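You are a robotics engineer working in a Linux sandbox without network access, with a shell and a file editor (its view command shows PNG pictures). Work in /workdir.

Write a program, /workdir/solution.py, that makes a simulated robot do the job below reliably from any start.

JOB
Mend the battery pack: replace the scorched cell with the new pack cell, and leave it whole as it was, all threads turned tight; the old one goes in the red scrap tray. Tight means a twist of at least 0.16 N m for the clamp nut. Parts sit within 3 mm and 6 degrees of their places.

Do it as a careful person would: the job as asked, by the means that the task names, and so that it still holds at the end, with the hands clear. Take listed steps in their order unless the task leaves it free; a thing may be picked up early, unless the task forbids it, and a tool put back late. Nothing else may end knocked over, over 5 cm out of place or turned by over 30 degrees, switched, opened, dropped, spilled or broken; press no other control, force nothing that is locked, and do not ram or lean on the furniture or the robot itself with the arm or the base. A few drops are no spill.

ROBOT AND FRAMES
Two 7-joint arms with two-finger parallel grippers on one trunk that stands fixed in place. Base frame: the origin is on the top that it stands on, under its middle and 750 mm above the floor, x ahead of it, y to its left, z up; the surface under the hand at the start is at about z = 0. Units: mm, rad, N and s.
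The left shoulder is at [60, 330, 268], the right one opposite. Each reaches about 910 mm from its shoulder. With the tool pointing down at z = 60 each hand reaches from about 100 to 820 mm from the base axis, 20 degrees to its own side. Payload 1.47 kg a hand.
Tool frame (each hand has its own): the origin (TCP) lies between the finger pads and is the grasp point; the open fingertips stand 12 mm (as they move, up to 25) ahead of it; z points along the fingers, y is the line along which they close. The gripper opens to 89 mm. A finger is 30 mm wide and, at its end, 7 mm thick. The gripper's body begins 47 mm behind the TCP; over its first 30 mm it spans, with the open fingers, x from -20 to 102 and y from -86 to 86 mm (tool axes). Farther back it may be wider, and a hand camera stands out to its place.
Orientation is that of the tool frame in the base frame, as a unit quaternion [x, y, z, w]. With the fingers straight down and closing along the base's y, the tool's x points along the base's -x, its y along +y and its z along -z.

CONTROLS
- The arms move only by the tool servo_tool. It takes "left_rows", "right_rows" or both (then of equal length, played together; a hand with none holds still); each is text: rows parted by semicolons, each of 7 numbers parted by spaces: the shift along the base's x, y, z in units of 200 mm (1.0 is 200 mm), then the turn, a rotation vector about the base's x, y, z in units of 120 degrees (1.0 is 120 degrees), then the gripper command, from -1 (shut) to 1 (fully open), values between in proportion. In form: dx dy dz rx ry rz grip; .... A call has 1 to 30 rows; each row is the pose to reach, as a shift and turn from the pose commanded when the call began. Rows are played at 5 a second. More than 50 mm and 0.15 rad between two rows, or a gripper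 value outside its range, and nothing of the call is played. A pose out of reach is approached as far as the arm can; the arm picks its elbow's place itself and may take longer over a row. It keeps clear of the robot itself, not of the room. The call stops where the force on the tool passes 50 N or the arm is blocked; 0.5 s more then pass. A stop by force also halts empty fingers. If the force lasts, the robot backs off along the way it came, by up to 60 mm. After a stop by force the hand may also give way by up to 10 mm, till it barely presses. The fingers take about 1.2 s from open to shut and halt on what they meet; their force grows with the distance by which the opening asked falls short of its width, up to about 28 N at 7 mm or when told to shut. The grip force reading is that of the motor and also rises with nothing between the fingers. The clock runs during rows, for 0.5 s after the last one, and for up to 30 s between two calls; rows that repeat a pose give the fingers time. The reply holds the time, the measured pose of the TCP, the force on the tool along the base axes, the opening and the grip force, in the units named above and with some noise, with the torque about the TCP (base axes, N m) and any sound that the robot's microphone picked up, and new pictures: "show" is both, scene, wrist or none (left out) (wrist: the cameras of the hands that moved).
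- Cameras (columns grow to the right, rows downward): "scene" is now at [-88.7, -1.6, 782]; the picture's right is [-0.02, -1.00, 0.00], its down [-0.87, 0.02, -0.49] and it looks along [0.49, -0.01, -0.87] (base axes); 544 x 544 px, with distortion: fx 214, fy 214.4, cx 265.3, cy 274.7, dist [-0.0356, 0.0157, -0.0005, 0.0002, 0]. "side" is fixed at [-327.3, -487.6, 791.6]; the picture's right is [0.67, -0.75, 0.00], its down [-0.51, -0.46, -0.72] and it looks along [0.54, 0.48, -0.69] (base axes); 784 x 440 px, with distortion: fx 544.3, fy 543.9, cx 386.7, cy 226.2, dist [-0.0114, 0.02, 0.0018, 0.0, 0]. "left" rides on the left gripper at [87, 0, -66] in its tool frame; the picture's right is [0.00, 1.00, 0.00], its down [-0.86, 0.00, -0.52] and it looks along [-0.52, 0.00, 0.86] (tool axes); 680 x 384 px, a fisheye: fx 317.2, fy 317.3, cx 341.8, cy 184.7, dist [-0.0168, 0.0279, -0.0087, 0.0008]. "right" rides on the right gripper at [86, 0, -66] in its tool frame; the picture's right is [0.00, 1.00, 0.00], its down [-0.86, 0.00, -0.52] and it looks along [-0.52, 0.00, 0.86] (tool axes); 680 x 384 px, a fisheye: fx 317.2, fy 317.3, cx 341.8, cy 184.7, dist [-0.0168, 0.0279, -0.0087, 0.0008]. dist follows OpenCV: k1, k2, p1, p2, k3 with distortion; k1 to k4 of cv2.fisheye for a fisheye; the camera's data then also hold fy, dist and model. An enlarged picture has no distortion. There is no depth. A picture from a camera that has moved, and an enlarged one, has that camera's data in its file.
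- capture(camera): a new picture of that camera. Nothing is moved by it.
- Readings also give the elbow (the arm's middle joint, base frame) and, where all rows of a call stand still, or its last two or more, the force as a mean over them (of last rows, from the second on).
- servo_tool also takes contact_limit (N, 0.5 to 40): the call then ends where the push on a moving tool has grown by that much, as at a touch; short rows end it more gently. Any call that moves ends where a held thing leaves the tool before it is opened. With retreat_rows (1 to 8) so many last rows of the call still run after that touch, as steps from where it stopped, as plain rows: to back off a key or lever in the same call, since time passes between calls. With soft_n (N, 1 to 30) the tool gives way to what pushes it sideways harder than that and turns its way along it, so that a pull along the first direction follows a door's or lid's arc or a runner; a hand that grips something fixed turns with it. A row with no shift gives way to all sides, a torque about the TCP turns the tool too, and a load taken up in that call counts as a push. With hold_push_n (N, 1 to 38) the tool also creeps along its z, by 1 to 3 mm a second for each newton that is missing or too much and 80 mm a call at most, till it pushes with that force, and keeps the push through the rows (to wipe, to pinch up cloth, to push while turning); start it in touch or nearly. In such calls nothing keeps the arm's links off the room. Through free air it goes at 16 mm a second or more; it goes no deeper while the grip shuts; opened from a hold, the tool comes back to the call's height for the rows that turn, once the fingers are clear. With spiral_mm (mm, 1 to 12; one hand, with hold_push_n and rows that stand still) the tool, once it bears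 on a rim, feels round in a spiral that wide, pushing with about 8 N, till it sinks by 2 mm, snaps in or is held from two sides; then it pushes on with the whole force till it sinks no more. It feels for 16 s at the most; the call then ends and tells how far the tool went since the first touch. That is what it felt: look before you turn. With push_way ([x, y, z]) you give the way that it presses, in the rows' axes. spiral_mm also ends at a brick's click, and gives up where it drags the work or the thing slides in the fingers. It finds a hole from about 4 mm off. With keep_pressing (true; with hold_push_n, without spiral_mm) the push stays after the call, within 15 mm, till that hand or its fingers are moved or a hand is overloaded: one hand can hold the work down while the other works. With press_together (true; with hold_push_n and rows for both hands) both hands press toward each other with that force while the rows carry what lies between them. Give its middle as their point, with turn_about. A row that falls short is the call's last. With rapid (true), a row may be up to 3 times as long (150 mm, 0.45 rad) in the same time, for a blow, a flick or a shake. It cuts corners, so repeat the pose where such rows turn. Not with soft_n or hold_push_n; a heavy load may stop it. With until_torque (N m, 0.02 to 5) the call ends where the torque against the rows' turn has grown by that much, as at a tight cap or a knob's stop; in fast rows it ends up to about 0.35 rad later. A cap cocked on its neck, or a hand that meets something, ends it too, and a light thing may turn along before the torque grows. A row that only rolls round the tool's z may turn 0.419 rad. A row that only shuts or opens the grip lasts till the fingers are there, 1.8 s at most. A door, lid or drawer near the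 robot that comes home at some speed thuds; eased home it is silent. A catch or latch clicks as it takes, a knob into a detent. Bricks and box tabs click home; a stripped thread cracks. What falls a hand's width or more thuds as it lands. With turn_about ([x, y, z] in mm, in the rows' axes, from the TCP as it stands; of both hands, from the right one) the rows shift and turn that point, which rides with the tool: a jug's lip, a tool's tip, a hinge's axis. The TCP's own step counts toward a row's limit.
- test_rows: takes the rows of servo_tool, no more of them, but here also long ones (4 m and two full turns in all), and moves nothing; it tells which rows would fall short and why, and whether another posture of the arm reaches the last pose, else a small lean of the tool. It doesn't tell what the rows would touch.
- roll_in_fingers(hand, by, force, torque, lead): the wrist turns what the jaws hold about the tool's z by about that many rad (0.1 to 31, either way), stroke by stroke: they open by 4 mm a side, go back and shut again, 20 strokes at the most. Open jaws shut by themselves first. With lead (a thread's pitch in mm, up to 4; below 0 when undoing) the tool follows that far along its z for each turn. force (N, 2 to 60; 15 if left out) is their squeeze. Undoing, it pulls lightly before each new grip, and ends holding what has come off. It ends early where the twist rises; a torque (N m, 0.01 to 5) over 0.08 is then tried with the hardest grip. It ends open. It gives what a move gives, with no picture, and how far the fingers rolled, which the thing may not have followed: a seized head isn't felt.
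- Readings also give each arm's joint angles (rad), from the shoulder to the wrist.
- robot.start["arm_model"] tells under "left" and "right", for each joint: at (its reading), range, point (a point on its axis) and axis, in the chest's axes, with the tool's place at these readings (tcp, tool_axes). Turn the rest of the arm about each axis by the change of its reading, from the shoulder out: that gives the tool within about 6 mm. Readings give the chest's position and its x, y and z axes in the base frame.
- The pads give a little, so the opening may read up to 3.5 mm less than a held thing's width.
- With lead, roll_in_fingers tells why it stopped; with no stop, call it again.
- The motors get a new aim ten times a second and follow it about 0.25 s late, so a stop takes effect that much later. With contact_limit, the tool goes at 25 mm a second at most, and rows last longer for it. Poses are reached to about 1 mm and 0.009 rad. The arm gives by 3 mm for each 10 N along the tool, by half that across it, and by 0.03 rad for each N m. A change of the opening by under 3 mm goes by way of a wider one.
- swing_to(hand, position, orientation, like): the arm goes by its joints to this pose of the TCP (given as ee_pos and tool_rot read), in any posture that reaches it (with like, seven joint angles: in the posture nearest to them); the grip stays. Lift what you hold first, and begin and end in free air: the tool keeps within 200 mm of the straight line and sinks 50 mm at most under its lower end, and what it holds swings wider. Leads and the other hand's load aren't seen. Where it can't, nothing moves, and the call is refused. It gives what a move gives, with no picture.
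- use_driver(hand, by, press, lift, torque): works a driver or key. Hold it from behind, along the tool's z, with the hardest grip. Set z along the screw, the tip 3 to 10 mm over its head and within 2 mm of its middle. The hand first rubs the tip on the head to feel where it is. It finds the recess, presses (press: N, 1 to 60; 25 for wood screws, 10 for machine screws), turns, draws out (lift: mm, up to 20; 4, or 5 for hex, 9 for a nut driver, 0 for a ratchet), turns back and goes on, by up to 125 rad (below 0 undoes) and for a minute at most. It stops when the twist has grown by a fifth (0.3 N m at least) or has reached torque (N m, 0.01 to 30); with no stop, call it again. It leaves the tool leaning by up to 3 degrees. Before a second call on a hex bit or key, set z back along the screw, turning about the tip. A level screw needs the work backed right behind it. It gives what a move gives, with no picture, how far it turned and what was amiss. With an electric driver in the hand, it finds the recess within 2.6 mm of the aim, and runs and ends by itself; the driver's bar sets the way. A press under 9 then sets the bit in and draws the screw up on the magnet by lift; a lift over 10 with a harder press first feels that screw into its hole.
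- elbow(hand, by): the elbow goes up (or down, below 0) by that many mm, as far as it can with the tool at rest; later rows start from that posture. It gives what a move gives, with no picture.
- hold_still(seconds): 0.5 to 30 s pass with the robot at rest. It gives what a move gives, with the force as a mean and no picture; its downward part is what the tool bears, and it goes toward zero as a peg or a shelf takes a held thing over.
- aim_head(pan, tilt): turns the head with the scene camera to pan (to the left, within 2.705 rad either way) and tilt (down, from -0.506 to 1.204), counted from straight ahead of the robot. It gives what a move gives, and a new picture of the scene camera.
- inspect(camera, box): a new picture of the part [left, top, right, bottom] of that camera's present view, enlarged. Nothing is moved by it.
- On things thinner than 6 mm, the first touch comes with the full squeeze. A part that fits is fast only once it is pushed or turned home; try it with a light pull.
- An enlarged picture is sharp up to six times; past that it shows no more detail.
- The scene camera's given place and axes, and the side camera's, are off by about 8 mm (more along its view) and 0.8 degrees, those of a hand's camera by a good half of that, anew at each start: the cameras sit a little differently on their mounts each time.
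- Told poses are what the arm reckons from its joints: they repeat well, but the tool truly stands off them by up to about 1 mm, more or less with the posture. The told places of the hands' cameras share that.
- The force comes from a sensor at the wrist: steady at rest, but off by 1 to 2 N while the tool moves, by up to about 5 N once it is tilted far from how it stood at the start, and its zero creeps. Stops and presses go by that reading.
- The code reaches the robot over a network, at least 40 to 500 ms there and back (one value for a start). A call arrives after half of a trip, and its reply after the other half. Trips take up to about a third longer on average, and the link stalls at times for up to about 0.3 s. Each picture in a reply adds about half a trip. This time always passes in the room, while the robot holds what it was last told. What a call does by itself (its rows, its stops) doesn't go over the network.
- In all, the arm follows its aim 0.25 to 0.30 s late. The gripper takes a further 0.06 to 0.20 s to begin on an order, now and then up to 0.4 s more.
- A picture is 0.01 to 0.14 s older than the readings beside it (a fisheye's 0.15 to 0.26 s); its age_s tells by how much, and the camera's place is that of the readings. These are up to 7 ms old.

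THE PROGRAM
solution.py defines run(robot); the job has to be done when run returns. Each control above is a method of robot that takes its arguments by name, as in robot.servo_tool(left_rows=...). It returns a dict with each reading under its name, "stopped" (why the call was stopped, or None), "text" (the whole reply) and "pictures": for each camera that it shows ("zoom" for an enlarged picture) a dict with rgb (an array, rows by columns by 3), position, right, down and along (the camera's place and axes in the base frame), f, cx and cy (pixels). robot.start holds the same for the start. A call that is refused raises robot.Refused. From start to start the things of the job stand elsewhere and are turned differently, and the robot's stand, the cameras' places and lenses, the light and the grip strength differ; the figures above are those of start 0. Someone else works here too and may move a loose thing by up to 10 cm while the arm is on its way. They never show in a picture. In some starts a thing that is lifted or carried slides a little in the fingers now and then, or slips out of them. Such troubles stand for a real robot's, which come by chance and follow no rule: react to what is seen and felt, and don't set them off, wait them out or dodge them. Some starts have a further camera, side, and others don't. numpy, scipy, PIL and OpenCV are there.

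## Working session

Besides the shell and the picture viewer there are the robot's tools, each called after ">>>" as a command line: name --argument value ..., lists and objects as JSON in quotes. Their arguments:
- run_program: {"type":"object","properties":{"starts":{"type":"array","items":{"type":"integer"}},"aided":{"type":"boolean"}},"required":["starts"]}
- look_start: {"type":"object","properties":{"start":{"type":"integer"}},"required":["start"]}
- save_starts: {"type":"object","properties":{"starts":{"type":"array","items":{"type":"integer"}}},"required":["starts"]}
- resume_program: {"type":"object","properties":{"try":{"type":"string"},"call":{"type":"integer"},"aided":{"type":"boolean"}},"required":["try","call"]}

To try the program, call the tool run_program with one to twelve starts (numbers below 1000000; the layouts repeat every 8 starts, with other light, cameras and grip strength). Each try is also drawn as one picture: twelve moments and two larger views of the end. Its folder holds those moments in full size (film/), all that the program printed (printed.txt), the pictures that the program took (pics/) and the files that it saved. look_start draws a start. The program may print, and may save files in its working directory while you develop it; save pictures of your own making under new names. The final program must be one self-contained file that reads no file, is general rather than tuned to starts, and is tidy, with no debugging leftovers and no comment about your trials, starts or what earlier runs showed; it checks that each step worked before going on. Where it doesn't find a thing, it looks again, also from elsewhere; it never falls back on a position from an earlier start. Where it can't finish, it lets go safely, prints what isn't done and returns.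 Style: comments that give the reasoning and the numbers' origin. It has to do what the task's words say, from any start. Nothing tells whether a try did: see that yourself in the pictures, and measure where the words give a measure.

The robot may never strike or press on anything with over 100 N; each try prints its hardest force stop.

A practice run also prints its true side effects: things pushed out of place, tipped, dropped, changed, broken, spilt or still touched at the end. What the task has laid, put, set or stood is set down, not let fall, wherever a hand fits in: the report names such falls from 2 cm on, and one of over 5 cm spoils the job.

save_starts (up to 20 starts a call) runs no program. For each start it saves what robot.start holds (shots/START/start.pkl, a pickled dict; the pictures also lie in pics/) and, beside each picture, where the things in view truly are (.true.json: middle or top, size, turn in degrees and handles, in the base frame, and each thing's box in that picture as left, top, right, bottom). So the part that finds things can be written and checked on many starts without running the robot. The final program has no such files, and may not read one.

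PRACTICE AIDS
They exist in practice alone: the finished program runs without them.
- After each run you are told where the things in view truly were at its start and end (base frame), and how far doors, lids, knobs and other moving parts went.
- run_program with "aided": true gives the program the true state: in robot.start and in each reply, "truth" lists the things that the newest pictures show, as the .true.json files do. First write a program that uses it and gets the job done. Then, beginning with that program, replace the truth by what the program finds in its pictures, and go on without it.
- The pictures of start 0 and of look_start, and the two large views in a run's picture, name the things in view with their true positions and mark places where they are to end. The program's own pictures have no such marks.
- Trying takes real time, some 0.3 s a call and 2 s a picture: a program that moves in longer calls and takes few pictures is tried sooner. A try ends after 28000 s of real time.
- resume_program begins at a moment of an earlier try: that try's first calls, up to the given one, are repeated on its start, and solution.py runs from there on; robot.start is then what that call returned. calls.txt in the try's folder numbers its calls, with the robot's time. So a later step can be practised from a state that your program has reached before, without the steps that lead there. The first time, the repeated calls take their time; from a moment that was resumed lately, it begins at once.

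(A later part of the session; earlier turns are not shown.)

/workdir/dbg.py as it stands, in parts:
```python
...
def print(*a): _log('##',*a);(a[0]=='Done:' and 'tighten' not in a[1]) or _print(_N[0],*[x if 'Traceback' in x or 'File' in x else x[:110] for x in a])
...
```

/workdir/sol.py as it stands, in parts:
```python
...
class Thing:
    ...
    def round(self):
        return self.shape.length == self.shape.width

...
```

```bash
cd /workdir; awk '$1>=297 && $1<=345' runs/076_start136/log.txt | grep -v -e capture -e inspect -e ROUTE -e back_off -e settle| sed 's/ q \[[^]]*\]//' | cut -c1-170; awk '$1>=345' runs/076_start136/log.txt | grep feel | cut -c1-100
```

```text
297 t586 install/fetch/pick_up/take/lift_load/lift_out r [ 299.7 -366.5 31. ] f [-0.1 -0. -2.4] tq 0.0 w 17.9 g 28.0  
298 t588 install/fetch/pick_up/take/lift_load/lift_out r [ 300.5 -366.7 62.2] f [-0.4 -0.2 -0.9] tq 0.0 w 0.0 g 23.1 stopped in row 7 (right hand): the held thing left th
298 t588 ## Trying again: the bus bar slipped out of the fingers
300 t592 look_for/locate/lookouts/travel r [ 300.2 -366.7 132.4] f [-0.5 0. -0.9] tq 0.0 w 37.8 g 0.1  
302 t592 SIGHT bus bar [ 302.9 -366.8 6. 89.9 0. ] 0.98 0.98 0.16 0.90 
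303 t594 look_for/locate/travel r [ 302.7 -366.7 96. ] f [ 0.2 0.1 -1.3] tq 0.01 w 37.8 g 0.0  
305 t594 SIGHT bus bar [ 303.2 -366.9 6. 89.9 0. ] 0.98 0.98 0.98 0.93 
306 t596 install/fetch/pick_up/locate/lookouts/travel r [ 302.7 -366.8 96.1] f [-0.1 -0.1 -1.1] tq 0.0 w 37.8 g 0.1  
308 t596 SIGHT bus bar [ 303.1 -366.8 6. 89.9 0. ] 0.97 0.97 0.97 0.92 
309 t596 install/fetch/pick_up/plan_grip/gets_to/leads_to/reaches test_rows every row is in reach
310 t599 install/fetch/pick_up/travel r [ 302.9 -403. 61.1] f [-0. -0.4 -1.4] tq 0.01 w 32.0 g 0.0  
311 t600 install/fetch/pick_up/take/reach_down/travel r [ 302.7 -402.9 50.9] f [-0.1 -0.1 -1. ] tq 0.01 w 32.0 g 0.0  
313 t604 install/fetch/pick_up/take/reach_down/feel r [ 303.3 -403. 32.5] f [-1.2 0. 1.2] tq -0.01 w 32.0 g 0.0 stopped in row 9 (right hand): the force on the tool chang
313 t604 ## Trying again: the fingers met something on their way down
316 t609 install/fetch/pick_up/locate/lookouts/travel r [ 302.5 -366.3 96. ] f [-0.4 0.2 -0.8] tq 0.0 w 38.2 g 0.1  
318 t609 SIGHT bus bar [ 303.1 -366.7 6. 89.9 0. ] 0.98 0.98 0.98 0.91 
319 t609 install/fetch/pick_up/plan_grip/gets_to/leads_to/reaches test_rows every row is in reach
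320 t612 install/fetch/pick_up/travel r [ 302.8 -330.7 61.4] f [-0.2 0.3 -1.1] tq 0.0 w 32.4 g 0.1  
321 t613 install/fetch/pick_up/take/reach_down/travel r [ 303. -330.7 51.5] f [-0.3 0.1 -0.9] tq 0.0 w 32.4 g 0.0  
323 t617 install/fetch/pick_up/take/reach_down/feel r [ 302.9 -331. 32.3] f [-1.4 -0.7 0.4] tq -0.02 w 32.4 g 0.1 stopped in row 9 (right hand): the force on the tool cha
323 t617 ## Trying again: the fingers met something on their way down
326 t622 install/fetch/pick_up/locate/lookouts/travel r [ 302.6 -366.4 96.2] f [-0.5 -0.4 -1. ] tq 0.0 w 37.4 g 0.0  
328 t622 SIGHT bus bar [ 302.8 -366.9 6. 89.9 0. ] 0.98 0.98 0.98 0.93 
329 t622 install/fetch/pick_up/plan_grip/gets_to/leads_to/reaches test_rows every row is in reach
330 t629 install/fetch/pick_up/travel r [ 302.8 -366.4 61.3] f [-0.2 -0.1 -1.1] tq 0.01 w 31.6 g 0.1  
331 t631 install/fetch/pick_up/take/reach_down/travel r [ 302.6 -366.7 51.2] f [-0.1 -0. -1.1] tq 0.01 w 31.6 g 0.1  
333 t634 install/fetch/pick_up/take/reach_down/feel r [ 302.4 -366.8 32.8] f [-0.1 -0.2 0.4] tq 0.0 w 31.6 g 0.6 stopped in row 9 (right hand): the force on the tool chan
333 t634 ## Trying again: the fingers met something on their way down
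336 t644 install/fetch/pick_up/locate/lookouts/travel r [ 303.4 -366.8 95.4] f [-0.2 -0.2 -1. ] tq -0.01 w 38.2 g 0.0  
338 t644 SIGHT bus bar [ 303. -366.8 6. 89.9 0. ] 0.98 0.98 0.98 0.92 
339 t644 install/fetch/pick_up/plan_grip/gets_to/leads_to/reaches test_rows every row is in reach
340 t647 install/fetch/pick_up/travel r [ 303.1 -366.6 61.1] f [ 0.1 -0.1 -1.2] tq 0.0 w 32.0 g 0.1  
341 t648 install/fetch/pick_up/take/reach_down/travel r [ 303.2 -366.8 51.1] f [-0.1 -0.1 -0.9] tq 0.01 w 32.0 g 0.0  
343 t652 install/fetch/pick_up/take/reach_down/feel r [ 303.4 -366.3 32.7] f [-1. -0.3 0.7] tq 0.0 w 32.0 g 0.1 stopped in row 9 (right hand): the force on the tool chang
343 t652 ## Trying again: the fingers met something on their way down
353 t669 install/fetch/pick_up/take/reach_down/feel r [ 303. -330.8 32.4] f [-0.4 0. 0.2] tq -0.01 w
363 t692 install/fetch/pick_up/take/reach_down/feel r [ 303.2 -403.3 32.6] f [-0.3 0.1 -0.3] tq 0.0 
374 t710 install/fetch/pick_up/take/reach_down/feel r [ 303.7 -403.4 32.6] f [ 0. 0.1 -1.4] tq 0.0 w
385 t724 install/fetch/pick_up/take/reach_down/feel r [ 303.5 -330.4 32.4] f [-0.3 0.4 0.1] tq 0.0 w
```

```bash
cd /workdir && awk '$1>=555' runs/076_start139/log.txt | grep -v -e capture -e inspect -e ROUTE -e settle | sed 's/ q \[[^]]*\]//; s/tighten.//' | cut -c1-120
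```

```text
556 t1020 screw_on/reach_down/feel r [107.5 59.9 139. ] f [0. 0.1 0.1] tq 0.01 w 34.0 g 0.1  
557 t1024 screw_on/stroke r [107.6 58.7 138.9] f [-1.2 -4.2 4.4] tq 0.03 w 25.2 g 28.0  
558 t1029 screw_on/stroke r [107.5 59.1 138. ] f [ 0.1 -0.2 0.3] tq 0.04 w 25.9 g 27.9  
559 t1035 screw_on/stroke r [107.6 59.1 137.7] f [-0.1 -0.1 0.3] tq 0.01 w 25.2 g 27.9  
560 t1040 screw_on/stroke r [107.6 59.5 137.2] f [0.4 0.1 0.3] tq 0.03 w 25.9 g 28.1  
561 t1045 screw_on/stroke r [107.7 59.1 136.4] f [-1.2 -1.2 1.5] tq 0.04 w 25.5 g 27.5  
562 t1051 screw_on/stroke r [107.5 59.6 135.9] f [-0.4 0.8 0.3] tq 0.03 w 25.5 g 27.7  
563 t1056 screw_on/stroke r [107.5 59.4 135.5] f [ 0.1 -1. 1.2] tq 0.01 w 25.5 g 27.7  
564 t1062 screw_on/stroke r [107.9 59.6 135. ] f [0.2 0. 0.6] tq 0.03 w 25.5 g 27.8  
565 t1063 screw_on/let_go_of/set_opening r [107.9 59.7 135. ] f [0.3 0.2 0.3] tq 0.01 w 34.4 g 0.2  
566 t1064 screw_on/let_go_of r [108. 59.3 159.8] f [0.2 0. 0.5] tq 0.01 w 34.4 g 0.1  
567 t1070 screw_on/see_pack/locate/lookouts/travel r [108.8 -4.6 196.2] f [0.2 0.1 0.4] tq 0.0 w 56.2 g 0.0  
569 t1070 SIGHT lid [109. -4.1 107. 90.3 0. ] 0.78 0.78 0.78 0.76 
570 t1073 screw_on/top_of/new/touch/travel r [108.1 60.3 164.5] f [0.5 0.4 0.3] tq 0.01 w 56.2 g 0.1  
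571 t1075 screw_on/top_of/new/touch/set_opening r [109.1 59.9 164.5] f [0.4 0. 0.5] tq 0.01 w 0.0 g 21.4  
574 t1081 screw_on/top_of/new/touch/feel r [108.5 60.4 147.2] f [0.1 0. 0.4] tq 0.01 w 0.0 g 21.7 stopped in row 17 (rig
575 t1082 screw_on/top_of/new/touch r [108.4 59.5 164.7] f [0.4 0.2 0.4] tq 0.01 w 0.0 g 21.2  
575 t1082 TOUCH left nut 122.2
575 t1082 ## Done: screwing on the left nut
576 t1084 see_pack/locate/lookouts/travel r [109. -4.4 197.3] f [ 0.3 -0.3 0.2] tq 0.01 w 55.5 g 0.0  
578 t1084 SIGHT lid [109.2 -4.1 107. 90.3 0. ] 0.79 0.79 0.79 0.77 
579 t1087 draw_tight/reach_down/travel r [108.8 59.8 161.4] f [0.3 0.3 0.3] tq 0.0 w 34.0 g 0.1  
582 t1092 draw_tight/reach_down/feel r [109. 60.1 137.4] f [0.2 0.4 0.4] tq 0.01 w 34.0 g 0.1  
583 t1094 draw_tight/stroke r [108.1 60. 137.6] f [-2.2 -0.4 0.6] tq 0.03 w 25.9 g 28.2  
584 t1094 draw_tight r [108.1 60. 137.6] f [-2.8 -2.6 5.2] tq 0.02 w 25.9 g 27.9  
585 t1096 draw_tight r [108.2 60. 137.5] f [-3.2 -2.6 5.1] tq 0.03 w 25.9 g 27.6  
586 t1097 draw_tight r [108.4 60. 137.5] f [-3.6 -2.9 5.5] tq 0.03 w 25.9 g 27.6  
587 t1098 draw_tight r [108.5 60. 137.4] f [-3.3 -2.6 5.4] tq 0.03 w 25.9 g 27.7  
588 t1099 draw_tight r [108.5 59.9 137.4] f [-3.3 -3.5 5.8] tq 0.02 w 25.9 g 27.8  
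589 t1101 draw_tight r [108.6 59.8 137.3] f [-0.9 -3. 5. ] tq 0.03 w 25.9 g 28.3  
590 t1102 draw_tight r [108.6 59.7 137.3] f [-0.6 -2.5 4.8] tq 0.03 w 25.9 g 27.7  
591 t1103 draw_tight r [108.6 59.6 137.2] f [-1.2 -2.5 4.9] tq 0.03 w 25.9 g 27.9  
592 t1104 draw_tight r [108.6 59.5 137.2] f [-1.7 -2.5 5.1] tq 0.03 w 25.9 g 27.8  
593 t1106 draw_tight r [108.7 59.5 137.2] f [-1.7 -2.4 4.7] tq 0.03 w 25.9 g 27.8  
594 t1107 draw_tight r [108.7 59.5 137.2] f [-3.4 -2.5 5.2] tq 0.04 w 25.9 g 28.3  
595 t1108 draw_tight/set_opening r [108.7 59.4 137.1] f [ 0.1 -0. 0.4] tq 0.01 w 34.0 g 0.0  
596 t1109 draw_tight r [108.6 59.3 135.9] f [0.1 0.2 0.5] tq 0.01 w 34.0 g 0.0  
597 t1113 draw_tight/stroke r [109.3 60.2 135.4] f [-1.5 0.3 0.7] tq 0.02 w 25.2 g 27.6  
598 t1114 draw_tight r [109.3 60.2 135.4] f [-1.3 -1.4 4.5] tq 0.03 w 25.2 g 28.8  
599 t1115 draw_tight r [109.3 60.2 135.3] f [-1.7 -2.8 5.6] tq 0.03 w 25.2 g 27.7  
600 t1116 draw_tight r [109.4 60.2 135.3] f [-1.5 -2. 5.2] tq 0.0 w 25.2 g 27.6  
601 t1118 draw_tight r [109.5 60.2 135.2] f [-1.8 -2.3 5.3] tq 0.03 w 25.2 g 28.0  
602 t1119 draw_tight r [109.5 60.2 135.1] f [-1.9 -2. 5. ] tq 0.04 w 25.2 g 28.0  
603 t1120 draw_tight r [109.5 60.2 135. ] f [-1.2 -2.5 4.8] tq 0.03 w 25.2 g 28.3  
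604 t1122 draw_tight r [109.5 60.2 135. ] f [-0.8 -1.7 3.8] tq 0.05 w 25.2 g 27.9  
605 t1123 draw_tight r [109.5 60.2 134.9] f [-1. -1.1 3.1] tq 0.05 w 25.2 g 27.9  
606 t1124 draw_tight r [109.7 60. 134.9] f [-1.2 -1.3 3.6] tq 0.07 w 25.2 g 28.2  
607 t1125 draw_tight r [109.7 60. 134.8] f [-1. -0.7 3.4] tq 0.08 w 25.2 g 28.1  
608 t1126 draw_tight r [109.7 60. 134.7] f [-1.2 -1.1 3.7] tq 0.13 w 25.2 g 27.9  
609 t1128 draw_tight/set_opening r [109.9 59.7 133.3] f [ 0. -0.3 1.6] tq 0.01 w 34.4 g 0.0  
610 t1129 draw_tight r [109.9 59.8 135.8] f [ 0.3 -0.1 0.4] tq 0.0 w 34.4 g 0.1  
611 t1132 draw_tight/stroke r [109.4 59.8 136. ] f [-0.3 -0.3 0.8] tq 0.12 w 25.5 g 27.7  
612 t1133 draw_tight r [109.4 59.8 136. ] f [-0.6 -2.7 5.5] tq 0.08 w 25.5 g 27.8  
613 t1134 draw_tight r [109.4 59.8 136. ] f [-1.1 -2.6 5.2] tq 0.18 w 25.5 g 28.0  
614 t1135 draw_tight r [109.4 59.8 136. ] f [-1.2 -2.5 5.4] tq 0.23 w 25.5 g 28.2  
615 t1136 draw_tight r [109.4 59.8 136. ] f [-0.5 -3. 5.2] tq 0.31 w 25.5 g 27.7  
616 t1137 draw_tight r [109.4 59.8 136. ] f [-1. -2.4 5.2] tq 0.36 w 25.5 g 28.1  
617 t1138 let_go_of/set_opening r [109.5 59.8 135.9] f [0.1 0. 0.7] tq 0.01 w 33.7 g 0.1  
618 t1139 let_go_of r [110. 60. 159.2] f [0.2 0. 0.7] tq 0.01 w 33.7 g 0.0  
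619 t1142 see_pack/locate/lookouts/travel r [109.5 -4.1 195.9] f [ 0.3 -0.5 0.8] tq 0.01 w 55.5 g 0.2  
621 t1142 SIGHT lid [109.6 -3.5 107. 89.8 0. ] 0.74 0.73 0.73 0.73 
622 t1144 draw_tight/reach_down/travel r [110.4 -67.9 160.9] f [ 0.3 -0.1 0.4] tq 0.0 w 33.7 g 0.2  
625 t1149 draw_tight/reach_down/feel r [109.1 -67.7 136.1] f [0.4 0.2 0.6] tq 0.01 w 33.7 g 0.1  
626 t1151 draw_tight/stroke r [108.7 -67.7 136.1] f [-0.8 -0.7 1.3] tq 0.06 w 25.5 g 27.7  
627 t1152 draw_tight r [108.6 -67.8 136. ] f [-1. -3.2 6.2] tq -0.01 w 25.5 g 27.6  
628 t1153 draw_tight r [108.8 -67.7 135.9] f [-0.5 -2.7 6. ] tq 0.06 w 25.5 g 27.5  
629 t1155 draw_tight r [108.9 -67.7 135.9] f [ 0. -1.7 3.6] tq 0.07 w 25.5 g 27.8  
630 t1156 draw_tight r [108.9 -67.8 135.8] f [ 0.2 -1. 3.8] tq 0.08 w 25.5 g 28.0  
631 t1157 draw_tight r [109. -67.8 135.8] f [-0.4 -1.4 3.7] tq 0.09 w 25.2 g 28.2  
632 t1158 draw_tight r [109. -67.9 135.7] f [-0.4 -0.3 3.5] tq 0.1 w 25.2 g 27.7  
633 t1160 draw_tight r [109.1 -68. 135.7] f [-0.9 -1.4 3.9] tq 0.09 w 25.2 g 27.6  
634 t1161 draw_tight r [109.1 -68.1 135.6] f [ 0.3 -3.8 4.9] tq 0.14 w 25.2 g 28.4  
635 t1162 draw_tight r [109.4 -67.9 135.6] f [ 0.1 -5. 5.9] tq 0.15 w 25.2 g 28.6  
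636 t1163 draw_tight r [109.3 -67.9 135.5] f [ 0.6 -4.5 5.5] tq 0.16 w 25.2 g 27.3  
637 t1163 draw_tight r [109.2 -68. 135.5] f [ 0.2 -3.8 5.2] tq 0.15 w 25.2 g 28.2  
638 t1164 draw_tight r [109.2 -68. 135.4] f [-0.5 -4.9 5.8] tq 0.18 w 25.2 g 28.0  
639 t1165 draw_tight r [109.2 -68. 135.4] f [-0.2 -5.2 6.4] tq 0.16 w 25.2 g 28.1  
640 t1166 draw_tight r [109.1 -68. 135.3] f [ 0.4 -4.2 5.3] tq 0.14 w 25.2 g 28.4  
641 t1167 draw_tight r [109.1 -68. 135.3] f [-0.4 -4.2 5.1] tq 0.17 w 25.2 g 28.0  
642 t1169 draw_tight/set_opening r [109.1 -68. 135.2] f [ 0.2 -0.1 0.9] tq 0.01 w 34.4 g 0.2  
643 t1170 draw_tight r [109. -67.2 137.3] f [0.3 0.1 0.7] tq 0.01 w 34.4 g 0.0  
644 t1173 draw_tight/stroke r [108.8 -67.3 136.8] f [-0.1 -0.3 0.7] tq 0.15 w 25.9 g 27.8  
645 t1174 draw_tight r [108.8 -67.3 136.8] f [-0.3 -2.9 6. ] tq 0.09 w 25.9 g 27.7  
646 t1175 draw_tight r [108.9 -67.2 136.8] f [-0.2 -3. 6. ] tq 0.14 w 25.9 g 27.9  
647 t1176 draw_tight r [109. -67.2 136.8] f [ 0.6 -3. 6. ] tq 0.2 w 25.9 g 27.8  
648 t1177 draw_tight r [109.4 -67.2 136.8] f [ 0.3 -2.9 5.9] tq 0.19 w 25.9 g 28.0  
649 t1178 draw_tight r [109.4 -67.2 136.8] f [ 0.5 -2.8 6.3] tq 0.23 w 25.9 g 27.3  
650 t1178 draw_tight r [109.5 -67.2 136.8] f [ 0.5 -2.3 6. ] tq 0.24 w 25.9 g 28.0  
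651 t1179 draw_tight r [109.5 -67.2 136.7] f [ 0.7 -3.3 6.6] tq 0.27 w 25.9 g 27.8  
652 t1180 draw_tight r [109.8 -66.7 136.6] f [ 2.6 -1.2 4.7] tq 0.24 w 25.9 g 27.9  
653 t1181 draw_tight r [109.6 -67.4 136.3] f [-0.3 -0.4 3.8] tq 0.12 w 25.5 g 28.5  
654 t1182 draw_tight r [109.8 -67.3 136.1] f [ 0.6 -0.6 3.6] tq 0.36 w 25.2 g 28.0  
655 t1183 let_go_of/set_opening r [109.8 -67.2 135.3] f [ 0.3 -0.2 1.2] tq 0.01 w 34.4 g 0.0  
656 t1184 let_go_of r [109.7 -67.5 160. ] f [ 0.4 -0.1 0.9] tq 0.01 w 34.4 g 0.0  
657 t1188 see_pack/locate/lookouts/travel r [110. -3.9 197.7] f [ 0.3 -0.2 0.8] tq 0.02 w 55.5 g 0.2  
659 t1188 SIGHT lid [109.6 -3.3 107. 89.6 0. ] 0.75 0.76 0.76 0.76 
660 t1190 draw_tight/reach_down/travel r [110. 60.9 162.8] f [0.6 0.3 0.5] tq 0.01 w 33.7 g 0.0  
663 t1195 draw_tight/reach_down/feel r [109.8 60.7 137. ] f [0.2 0. 0.7] tq 0.01 w 33.7 g 0.1  
664 t1197 draw_tight/stroke r [110. 60.6 137. ] f [-2.7 -0.3 1.8] tq 0.13 w 25.5 g 27.5  
665 t1198 draw_tight r [110.2 60.7 137. ] f [-1.3 -2.5 5.5] tq 0.14 w 25.5 g 27.8  
666 t1199 draw_tight r [110.3 60.9 136.5] f [-1. -0.2 4. ] tq 0.12 w 25.5 g 28.0  
667 t1200 draw_tight r [110.6 60.8 135.9] f [-0.7 1.1 2.4] tq 0.25 w 25.9 g 28.1  
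668 t1201 draw_tight r [110.7 60.8 135.7] f [ 0.4 -0.1 3.4] tq 0.23 w 25.9 g 27.7  
669 t1202 draw_tight r [110.8 60.9 135.5] f [ 1.9 -0.2 3.5] tq 0.12 w 25.5 g 28.0  
670 t1203 draw_tight r [110.6 60.9 135.4] f [ 2.2 -0.1 3.5] tq 0.27 w 25.2 g 27.8  
671 t1204 draw_tight r [110.7 60.7 134.8] f [2.9 0.8 1. ] tq 0.28 w 25.5 g 27.7  
672 t1204 draw_tight r [110.4 60.4 134.4] f [0.2 0.2 0.8] tq 0.26 w 25.9 g 27.8  
673 t1206 draw_tight r [110.3 60.1 134.3] f [0.2 1.5 0.6] tq 0.13 w 25.5 g 28.2  
674 t1207 draw_tight r [110.7 60.1 134.3] f [ 0.1 -1.3 0.7] tq 0.23 w 25.2 g 27.6  
675 t1208 draw_tight r [111.7 60.4 134.5] f [ 1.8 -2.8 0.7] tq 0.22 w 25.2 g 27.9  
676 t1209 draw_tight r [110.7 60.8 134.2] f [ 1.9 -0.9 0.6] tq 0.18 w 25.2 g 27.3  
677 t1210 draw_tight r [110.6 60.4 134.1] f [ 0.6 -3.2 0.7] tq 0.11 w 25.2 g 27.7  
678 t1210 draw_tight r [110.7 60. 134.3] f [ 1.3 -1.5 0.8] tq 0.21 w 25.5 g 27.9  
679 t1211 draw_tight r [110.7 60.5 134.2] f [ 0.7 -3.8 0.5] tq 0.25 w 25.5 g 28.3  
680 t1212 draw_tight r [110.2 60.1 134.5] f [ 0.4 -2.3 0.8] tq 0.13 w 25.5 g 27.4  
681 t1213 draw_tight r [110.7 60. 134.2] f [ 0.3 -1.9 0.6] tq 0.3 w 25.9 g 27.7  
682 t1214 draw_tight r [110.2 60.8 134.2] f [ 0.3 -1.8 0.7] tq 0.2 w 25.5 g 27.6  
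683 t1216 let_go_of/set_opening r [110.5 60.8 134.2] f [ 0.2 -0.4 -0.4] tq 0.0 w 33.7 g 0.0  
684 t1217 let_go_of r [110.6 60.4 159.9] f [0.3 0.1 0.7] tq 0.0 w 33.7 g 0.1  
685 t1222 new/touch/travel r [109.8 60.4 165.3] f [ 0.2 -0.1 0.8] tq 0.0 w 33.7 g 0.0  
686 t1223 new/touch/set_opening r [109.8 60.4 165.3] f [ 0.2 -0.1 0.7] tq 0.01 w 0.0 g 22.7  
688 t1228 new/touch/feel r [109.9 60.9 146.3] f [ 0.2 -0.4 1.4] tq 0.01 w 0.0 g 22.5 stopped in row 17 (right hand): the
689 t1229 new/touch r [109.8 60.2 164.5] f [ 0.2 -0.1 0.6] tq 0.0 w 0.0 g 22.9  
689 t1229 TOUCH left nut 121.3
690 t1232 new/touch/travel r [109.3 -67.5 165.2] f [ 0.2 -0.6 0.8] tq 0.01 w 0.0 g 22.8  
691 t1232 new/touch/set_opening r [109.3 -67.4 165.3] f [0.2 0.1 0.6] tq 0.0 w 0.0 g 22.3  
693 t1238 new/touch/feel r [109.3 -68.1 142.4] f [0.2 0. 0.6] tq 0.01 w 0.0 g 22.6  
694 t1239 new/touch r [109.3 -67.8 164.9] f [0.2 0.2 0.6] tq 0.0 w 0.0 g 23.3  
694 t1239 TOUCH right nut 117.4
694 t1239 ## Giving up: the right nut is tight, but not at the height that it had
694 t1239 ## Not done: ng the nuts
695 t1241 finish/back_off r [109.1 -67.4 204.9] f [ 0.3 -0.1 0.6] tq 0.01 w 0.0 g 22.5  
696 t1245 finish/travel r [ 280.3 -478.8 400.5] f [ 0.3 -0.5 0.9] tq 0.0 w 59.9 g 0.1  
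```

```bash
cd /workdir && grep -h "HOLD new cell" runs/07[146]*/log.txt | cut -c1-120 | awk '{print}' | sed 's/HOLD new cell//' ; cat > t44.py <<'E'
import re,glob,numpy as np
S=[]
for d in sorted(glob.glob('runs/07[146]_*')+glob.glob('runs/067*')):
    cur=None;idle=0;head=None
    for l in open(d+'/log.txt'):
        m=re.search(r'f \[([^]]*)\] tq (\S+)',l)
        if 'SIGHT lid [' in l:
            h=float(l.split('[')[1].split(']')[0].split()[3])
            if S and S[-1][0]==d and S[-1][3][1] is None and cur is None: S[-1][3][1]=h
            head=h
        if 'draw_tight/reach_down/settle' in l: idle=float(m.group(2));fi=float(m.group(1).split()[2]);cur=[];F=[]
        elif re.search(r'tighten/draw_tight [rl] ',l) and cur is not None:
            if skip: skip=False
            else: cur.append(float(m.group(2))-idle);F.append(float(m.group(1).split()[2])-fi)
        elif 'draw_tight/stroke' in l or 'draw_tight/set_op' in l: skip=True
        elif 'tighten/let_go_of/set' in l: S.append((d,cur,F,[head,None]));cur=None
if __name__=='__main__':
  for d,c,F,h in S:
    r=[0]*16;stop=None
    for i,x in enumerate(c):
        r.append(x)
        if stop is None and np.median(r[-5:])>0.215: stop=i
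    k=max(0,next((i for i,x in enumerate(c) if x>0.155),0)-1)
    print(d[-3:],'%3s'%('' if h[1] is None else round(h[1]-h[0])),' '.join('%d%s%s'%(round(100*x),'_'*(F[i]<2),'|'*(i==stop)) for i,x in enumerate(c) if i>=k))
E
python3 t44.py
```

```text
323 t578  [ 2. -0.7 12.2] [ 0. -20.] 0.58 0.73 0.06 0.10 0.23 
267 t589  [ 2.9 0.1 12.9] [ 0. -20.] 0.56 0.62 0.08 0.27 0.23 
261 t599  [ 1.7 -0.7 8.8] [ 0. 15.] 0.52 0.77 0.12 0.17 0.21 
276 t589  [-3. 0.6 11. ] [ 0. 15.] 0.46 0.58 0.19 0.19 0.29 
262 t597  [-4.3 0.3 12. ] [ 0. 15.] 0.79 0.94 0.19 0.21 0.33 
274 t514  [ 2. 0.6 13.8] [ 0. -30.] 0.25 0.67 0.10 0.10 0.27 
261 t558  [-4.1 0.3 13.1] [ 0. 15.] 0.67 0.77 0.15 0.15 0.27 
268 t519  [ 1.3 -0.8 14.6] [ 0. -30.] 0.56 0.58 0.08 0.08 0.21 
264 t573  [ 2.2 -0.3 12.6] [ 0. -20.] 0.62 0.69 0.08 0.19 0.23 
265 t592  [ 3.6 0.1 12.7] [ 0. -20.] 0.58 0.62 0.08 0.17 0.25 
264 t525  [-3.5 -0.6 12.5] [ 0. 15.] 0.83 0.90 0.15 0.23 0.21 
266 t539  [-3. -0.9 13. ] [ 0. 15.] 0.69 0.81 0.12 0.15 0.15 
279 t570  [ 0.3 -0.4 15.3] [ 0. -30.] 0.42 0.56 0.10 0.10 0.19 
262 t598  [ 2.1 -0.1 12.1] [ 0. -20.] 0.54 0.69 0.06 0.23 0.27 
270 t523  [ 2.9 -0. 12. ] [ 0. -20.] 0.56 0.65 0.08 0.12 0.19 
261 t568  [-3.5 0.1 12.5] [ 0. 15.] 0.83 0.81 0.10 0.19 0.31 
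263 t603  [-3.2 -0.3 12. ] [ 0. 15.] 0.85 0.90 0.12 0.15 0.27 
297 t582  [-3.2 -0.7 12.7] [ 0. 15.] 0.88 0.88 0.15 0.12 0.21 
273 t560  [-0.4 0.3 16.7] [ 0. -35.] 0.50 0.62 0.04 0.08 0.17 
266 t528  [-3.7 -0.2 12.6] [ 0. 15.] 0.79 0.85 0.17 0.19 0.21 
276 t548  [ 1.3 0.4 15.1] [ 0. -30.] 0.56 0.58 0.06 0.08 0.25 
264 t568  [ 2.7 0.1 12.1] [ 0. -20.] 0.56 0.71 0.02 0.15 0.21 
272 t540  [ 3. 0.4 13. ] [ 0. -20.] 0.54 0.69 0.15 0.21 0.21 
281 t554  [-3.3 -0.7 12.1] [ 0. 15.] 0.73 0.85 0.10 0.15 0.25 
264 t525  [-4.3 -0.1 11.7] [ 0. 15.] 0.79 0.83 0.15 0.23 0.25 
269 t539  [-3.5 0.1 11.5] [ 0. 15.] 0.81 0.81 0.23 0.15 0.29 
274 t558  [ 1.6 -0.3 13.7] [ 0. -30.] 0.42 0.65 0.06 0.04 0.21 
266 t588  [-2.9 -0.6 12.8] [ 0. 15.] 0.83 0.85 0.12 0.17 0.21 
277 t516  [ 1.5 -1. 15.7] [ 0. -30.] 0.31 0.46 0.10 0.08 0.23 
309 t560  [ 1. -0.5 15.2] [ 0. -30.] 0.12 0.40 0.08 0.10 0.21 
340 t603  [ 2.5 -0.3 13.1] [ 0. -30.] 0.21 0.54 0.10 0.08 0.21 
t86   0 11_ 19 22 29 35_|
t86 -13 14 16 13 14 14_ 17 11_ 15_ 17_ 19 18_ 14_ 18_ 22_ 33_ 22_| 10 27_ 35_
t86   0 27 35 28|
t87   0 9 16 12 19 21 27 20 10 22_ 28| 40
t87   0 15 17 15 13 23 21 19 16 31 23 11 36| 31_
t87   0 38 30 25_|
t88   0 10 19 18 21 23 31 35|
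t88   0 14 16 14 15 19 16 13 7_ 17 22 17 16 26 26| 26 13 20_ 37
t88   0 24 38 30|
t89   0 14 24 24 26| 32
t89  -1 13 16 17 16 16 16 18 22 19 37 24| 20 17_ 40_
t89   0 18 -1 34 29 26|
t90   0 13 16 18 10 20 27 12 8 26 30| 35
t90   0 13 17 13 16 15 19 19 23 15 38 30|
t90   0 34 21 14_ 30 37| 28
t91   0 15 16 15 18 25 27 21_ 10 27| 32 31
t91   0 10 16 18 14 8 18 14 22 21 15 24 24| 11 22 24 22 37_
t91  -3 9 28_ 20 15_ 32 31| 26_
t93   0 11 18 11 20 22 29 34|
t93   0 15 16 20 17 29 38
t93   0 21 36 31_
107   0 8_ 20_ 25_ 34_ 25|
107  -2 14 16 11 17 19_ 16 18 22 19 30 37_|
107   0 29 24 8 34| 33 26_
108   0 14 16 21 27 28 20_ 9_ 30| 32
108   0 14 17 18 19 21 18 17 18 20 37 27
108   0 32 23 12 28| 33 28
109   0 14 17 22 27 29| 35
109  -1 10 16 17 14 12 15 15 21 16 17 2 20 45 33
109   0 26 14_ 31 30| 26
110   0 13 18 20 23 26_ 32| 35
110   0 11 16 18 15 12 20_ 20 16 21 23 19 40
110   0 40 33_ 25|
111   0 9 17 19 18 23 29 31|
111   0 13 16 9 15 17 18 22 19 20 24 20 21 39 33|
111   0 24 40 23_|
112   0 13 18 16 15 14_ 24 28 32|
112   0 14 16_ 14_ 10 17 8_ 14 19 13 16 13 14 18 21 20 21 26 24 39_|
112   0 29 21 20 41_
113   0 14 17 19 26 29 31|
113  -1 11 18 22 24 30| 20 17 41_
113   0 39 31 20_
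114   0 13 22 18 7_ 19 28 35
114 -10 15 18 14 13 17_ 14_ 19_ 16 21_ 10_ 17_ 22_ 32 24_| 12_ 25_ 39_
114   0 11 28 22 11 35| 35 28_
115   0 15 22_ 27 26_| 28 37
115   0 13 16 15 17 19 18 19 21 22 23 27| 29 25
115   0 27 17 21 38_ 27|
126   0 11 19 28 26 29|
126  -1 15 16 15 16 19 22 23 20 31_| 34
126   0 27 20 10 38 33| 23
129   0 10 20 25 27 30|
129  -1 15 17 17 22 21 17 22 15 31 32| 28
129   0 32 28 20 25| 41
130   0 13 20 22 24 30| 31
130  -1 8 16 17 16 15 14 16 7 23 26 25| 18 28 36
130   0 30 33 25|
131   0 15 17 18 21 27 14 19 22 31| 38
131   0 14_ 17 19 19 15 18 24 22 14 28| 37 28
131   0 23 16 25_ 36| 28
132   0 11 22 23 30| 31
132   0 12 16 19 16 20 20 20 23 21 25 26| 24 14 27 40
132   0 15 39 29_
133   0 15 18 18 25_ 25_ 30| 33_
133  -9 12 17 15 14 16 20 21 13_ 15_ 22_ 13_ 21 38_ 31|
133  -2 12 39 22_ 19 13 30| 30
134   0 9 19 21 8 24 29 29|
134  -1 13 19 14 21 22 22 15 20 40| 31
134   0 37 30 18
135   0 13 17 21 26 26_ 37|
135  -1 14 17 18 16 17 28 22 11 30| 36 27
135   0 21 12 34 30 26|
137  -1 13_ 17_ 25_ 28_ 32_|
137  -4 12 17 14 19 15 20 28 22 10_ 23_| 33 28_
137   0 20 36 29
138   0 11 21 25 29 32|
138   0 13 16 16 14 15 14 20_ 12_ 18 15 31 36
138   0 35 25 18 17 36| 34
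139   0 12 17 22 30 35|
139   0 15 16 15 18 16 14 17 14 20 19 23 24 27| 24 12 36
139     11 24_ 22 11 26| 27_ 25_ 12_ 22_ 21_ 17_ 10_ 20_ 24_ 12_ 29_ 19_
140   0 8 18 20 21 26 31 27|
140  -1 15 16 15 13 12 18 21 16 23 16 17 25 42|
140   0 34 19 21 13 39 27
141   0 9 21 23 25 33| 26
141  -1 15 18 15 20 18 18 14 28 19_ 9 37 34| 26
141   0 26 11 23_ 32| 30
142   0 11 24 30 18 13 27| 37
142  -4 15 17 15 21_ 19 16 25 32 32|
142   0 26 24_ 11 35| 33 28
143   0 12 17 18 22 27 35|
143  -1 12 16 13 11 14_ 11 16 20 20 22 17 35 33|
143   0 24 40_ 33_|
144   0 13 20 22 21 18_ 17 26 35 36|
144   0 12 16 12 23 31 21 10 38| 35
144   0 15 45 29_
145   0 11 18 13 27 33 30|
145   0 10 16 12 18 14 12 16 18 32 35
145   0 23 7_ 34 37| 22
```

```bash
cd /workdir && grep -n "^SEEN\|^SURE" src/*.py; for n in "left nut" "right nut" "bus bar" "pressure pad" "protection board" lid; do echo -n "$n: "; grep -h "HOLD $n" runs/07[146]*/log.txt | sed 's/.*\] //' | awk '{m=$2; if($5>m)m=$5; print m}' | sort -n | head -8 | tr '\n' ' '; echo; done
for n in "left nut" "right nut" "bus bar" "pressure pad" "protection board" lid spacer "new cell" "scorched cell" "red tray"; do echo -n "$n: "; grep -h "SIGHT $n \[" runs/07[146]*/log.txt | sed 's/.*\] //' | awk '{m=0;for(i=1;i<=NF;i++)if($i>m)m=$i; print m}' | sort -n | head -8 | tr '\n' ' '; echo -n " misses "; grep -h "SIGHT $n 0" runs/07[146]*/log.txt | wc -l; done
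```

```text
src/b_sight.py:12:SEEN = 0.35                             # share of an outline that must lie on edges; chance gives up to 0.25
src/b_sight.py:13:SURE = 0.6                              # what merely resembles the thing stays under this share
left nut: 0.92 0.92 0.92 0.92 0.96 0.96 0.96 0.96 
right nut: 0.83 0.83 0.83 0.88 0.88 0.88 0.88 0.88 
bus bar: 0.36 0.76 0.76 0.82 0.84 0.84 0.84 0.85 
pressure pad: 0.62 0.77 0.78 0.79 0.81 0.81 0.81 0.83 
protection board: 0.71 0.88 0.90 0.90 0.91 0.91 0.92 0.92 
lid: 0.86 0.87 0.87 0.87 0.87 0.88 0.88 0.88 
left nut: 0.62 0.67 0.75 0.75 0.75 0.79 0.79 0.83  misses 6
right nut: 0.75 0.75 0.79 0.79 0.83 0.83 0.83 0.83  misses 1
bus bar: 0.43 0.43 0.43 0.48 0.54 0.57 0.59 0.61  misses 2
pressure pad: 0.59 0.86 0.86 0.88 0.88 0.88 0.89 0.89  misses 0
protection board: 0.62 0.62 0.64 0.65 0.67 0.71 0.71 0.73  misses 31
lid: 0.42 0.48 0.60 0.62 0.63 0.65 0.66 0.66  misses 1
spacer: 0.62 0.63 0.64 0.65 0.66 0.66 0.66 0.66  misses 0
new cell: 0.60 0.60 0.62 0.62 0.65 0.65 0.65 0.67  misses 24
scorched cell: 0.85 0.92 0.94 0.96 0.98 1.00 1.00 1.00  misses 0
red tray: 0.66 0.67 0.68 0.68 0.69 0.70 0.70 0.70  misses 30
```

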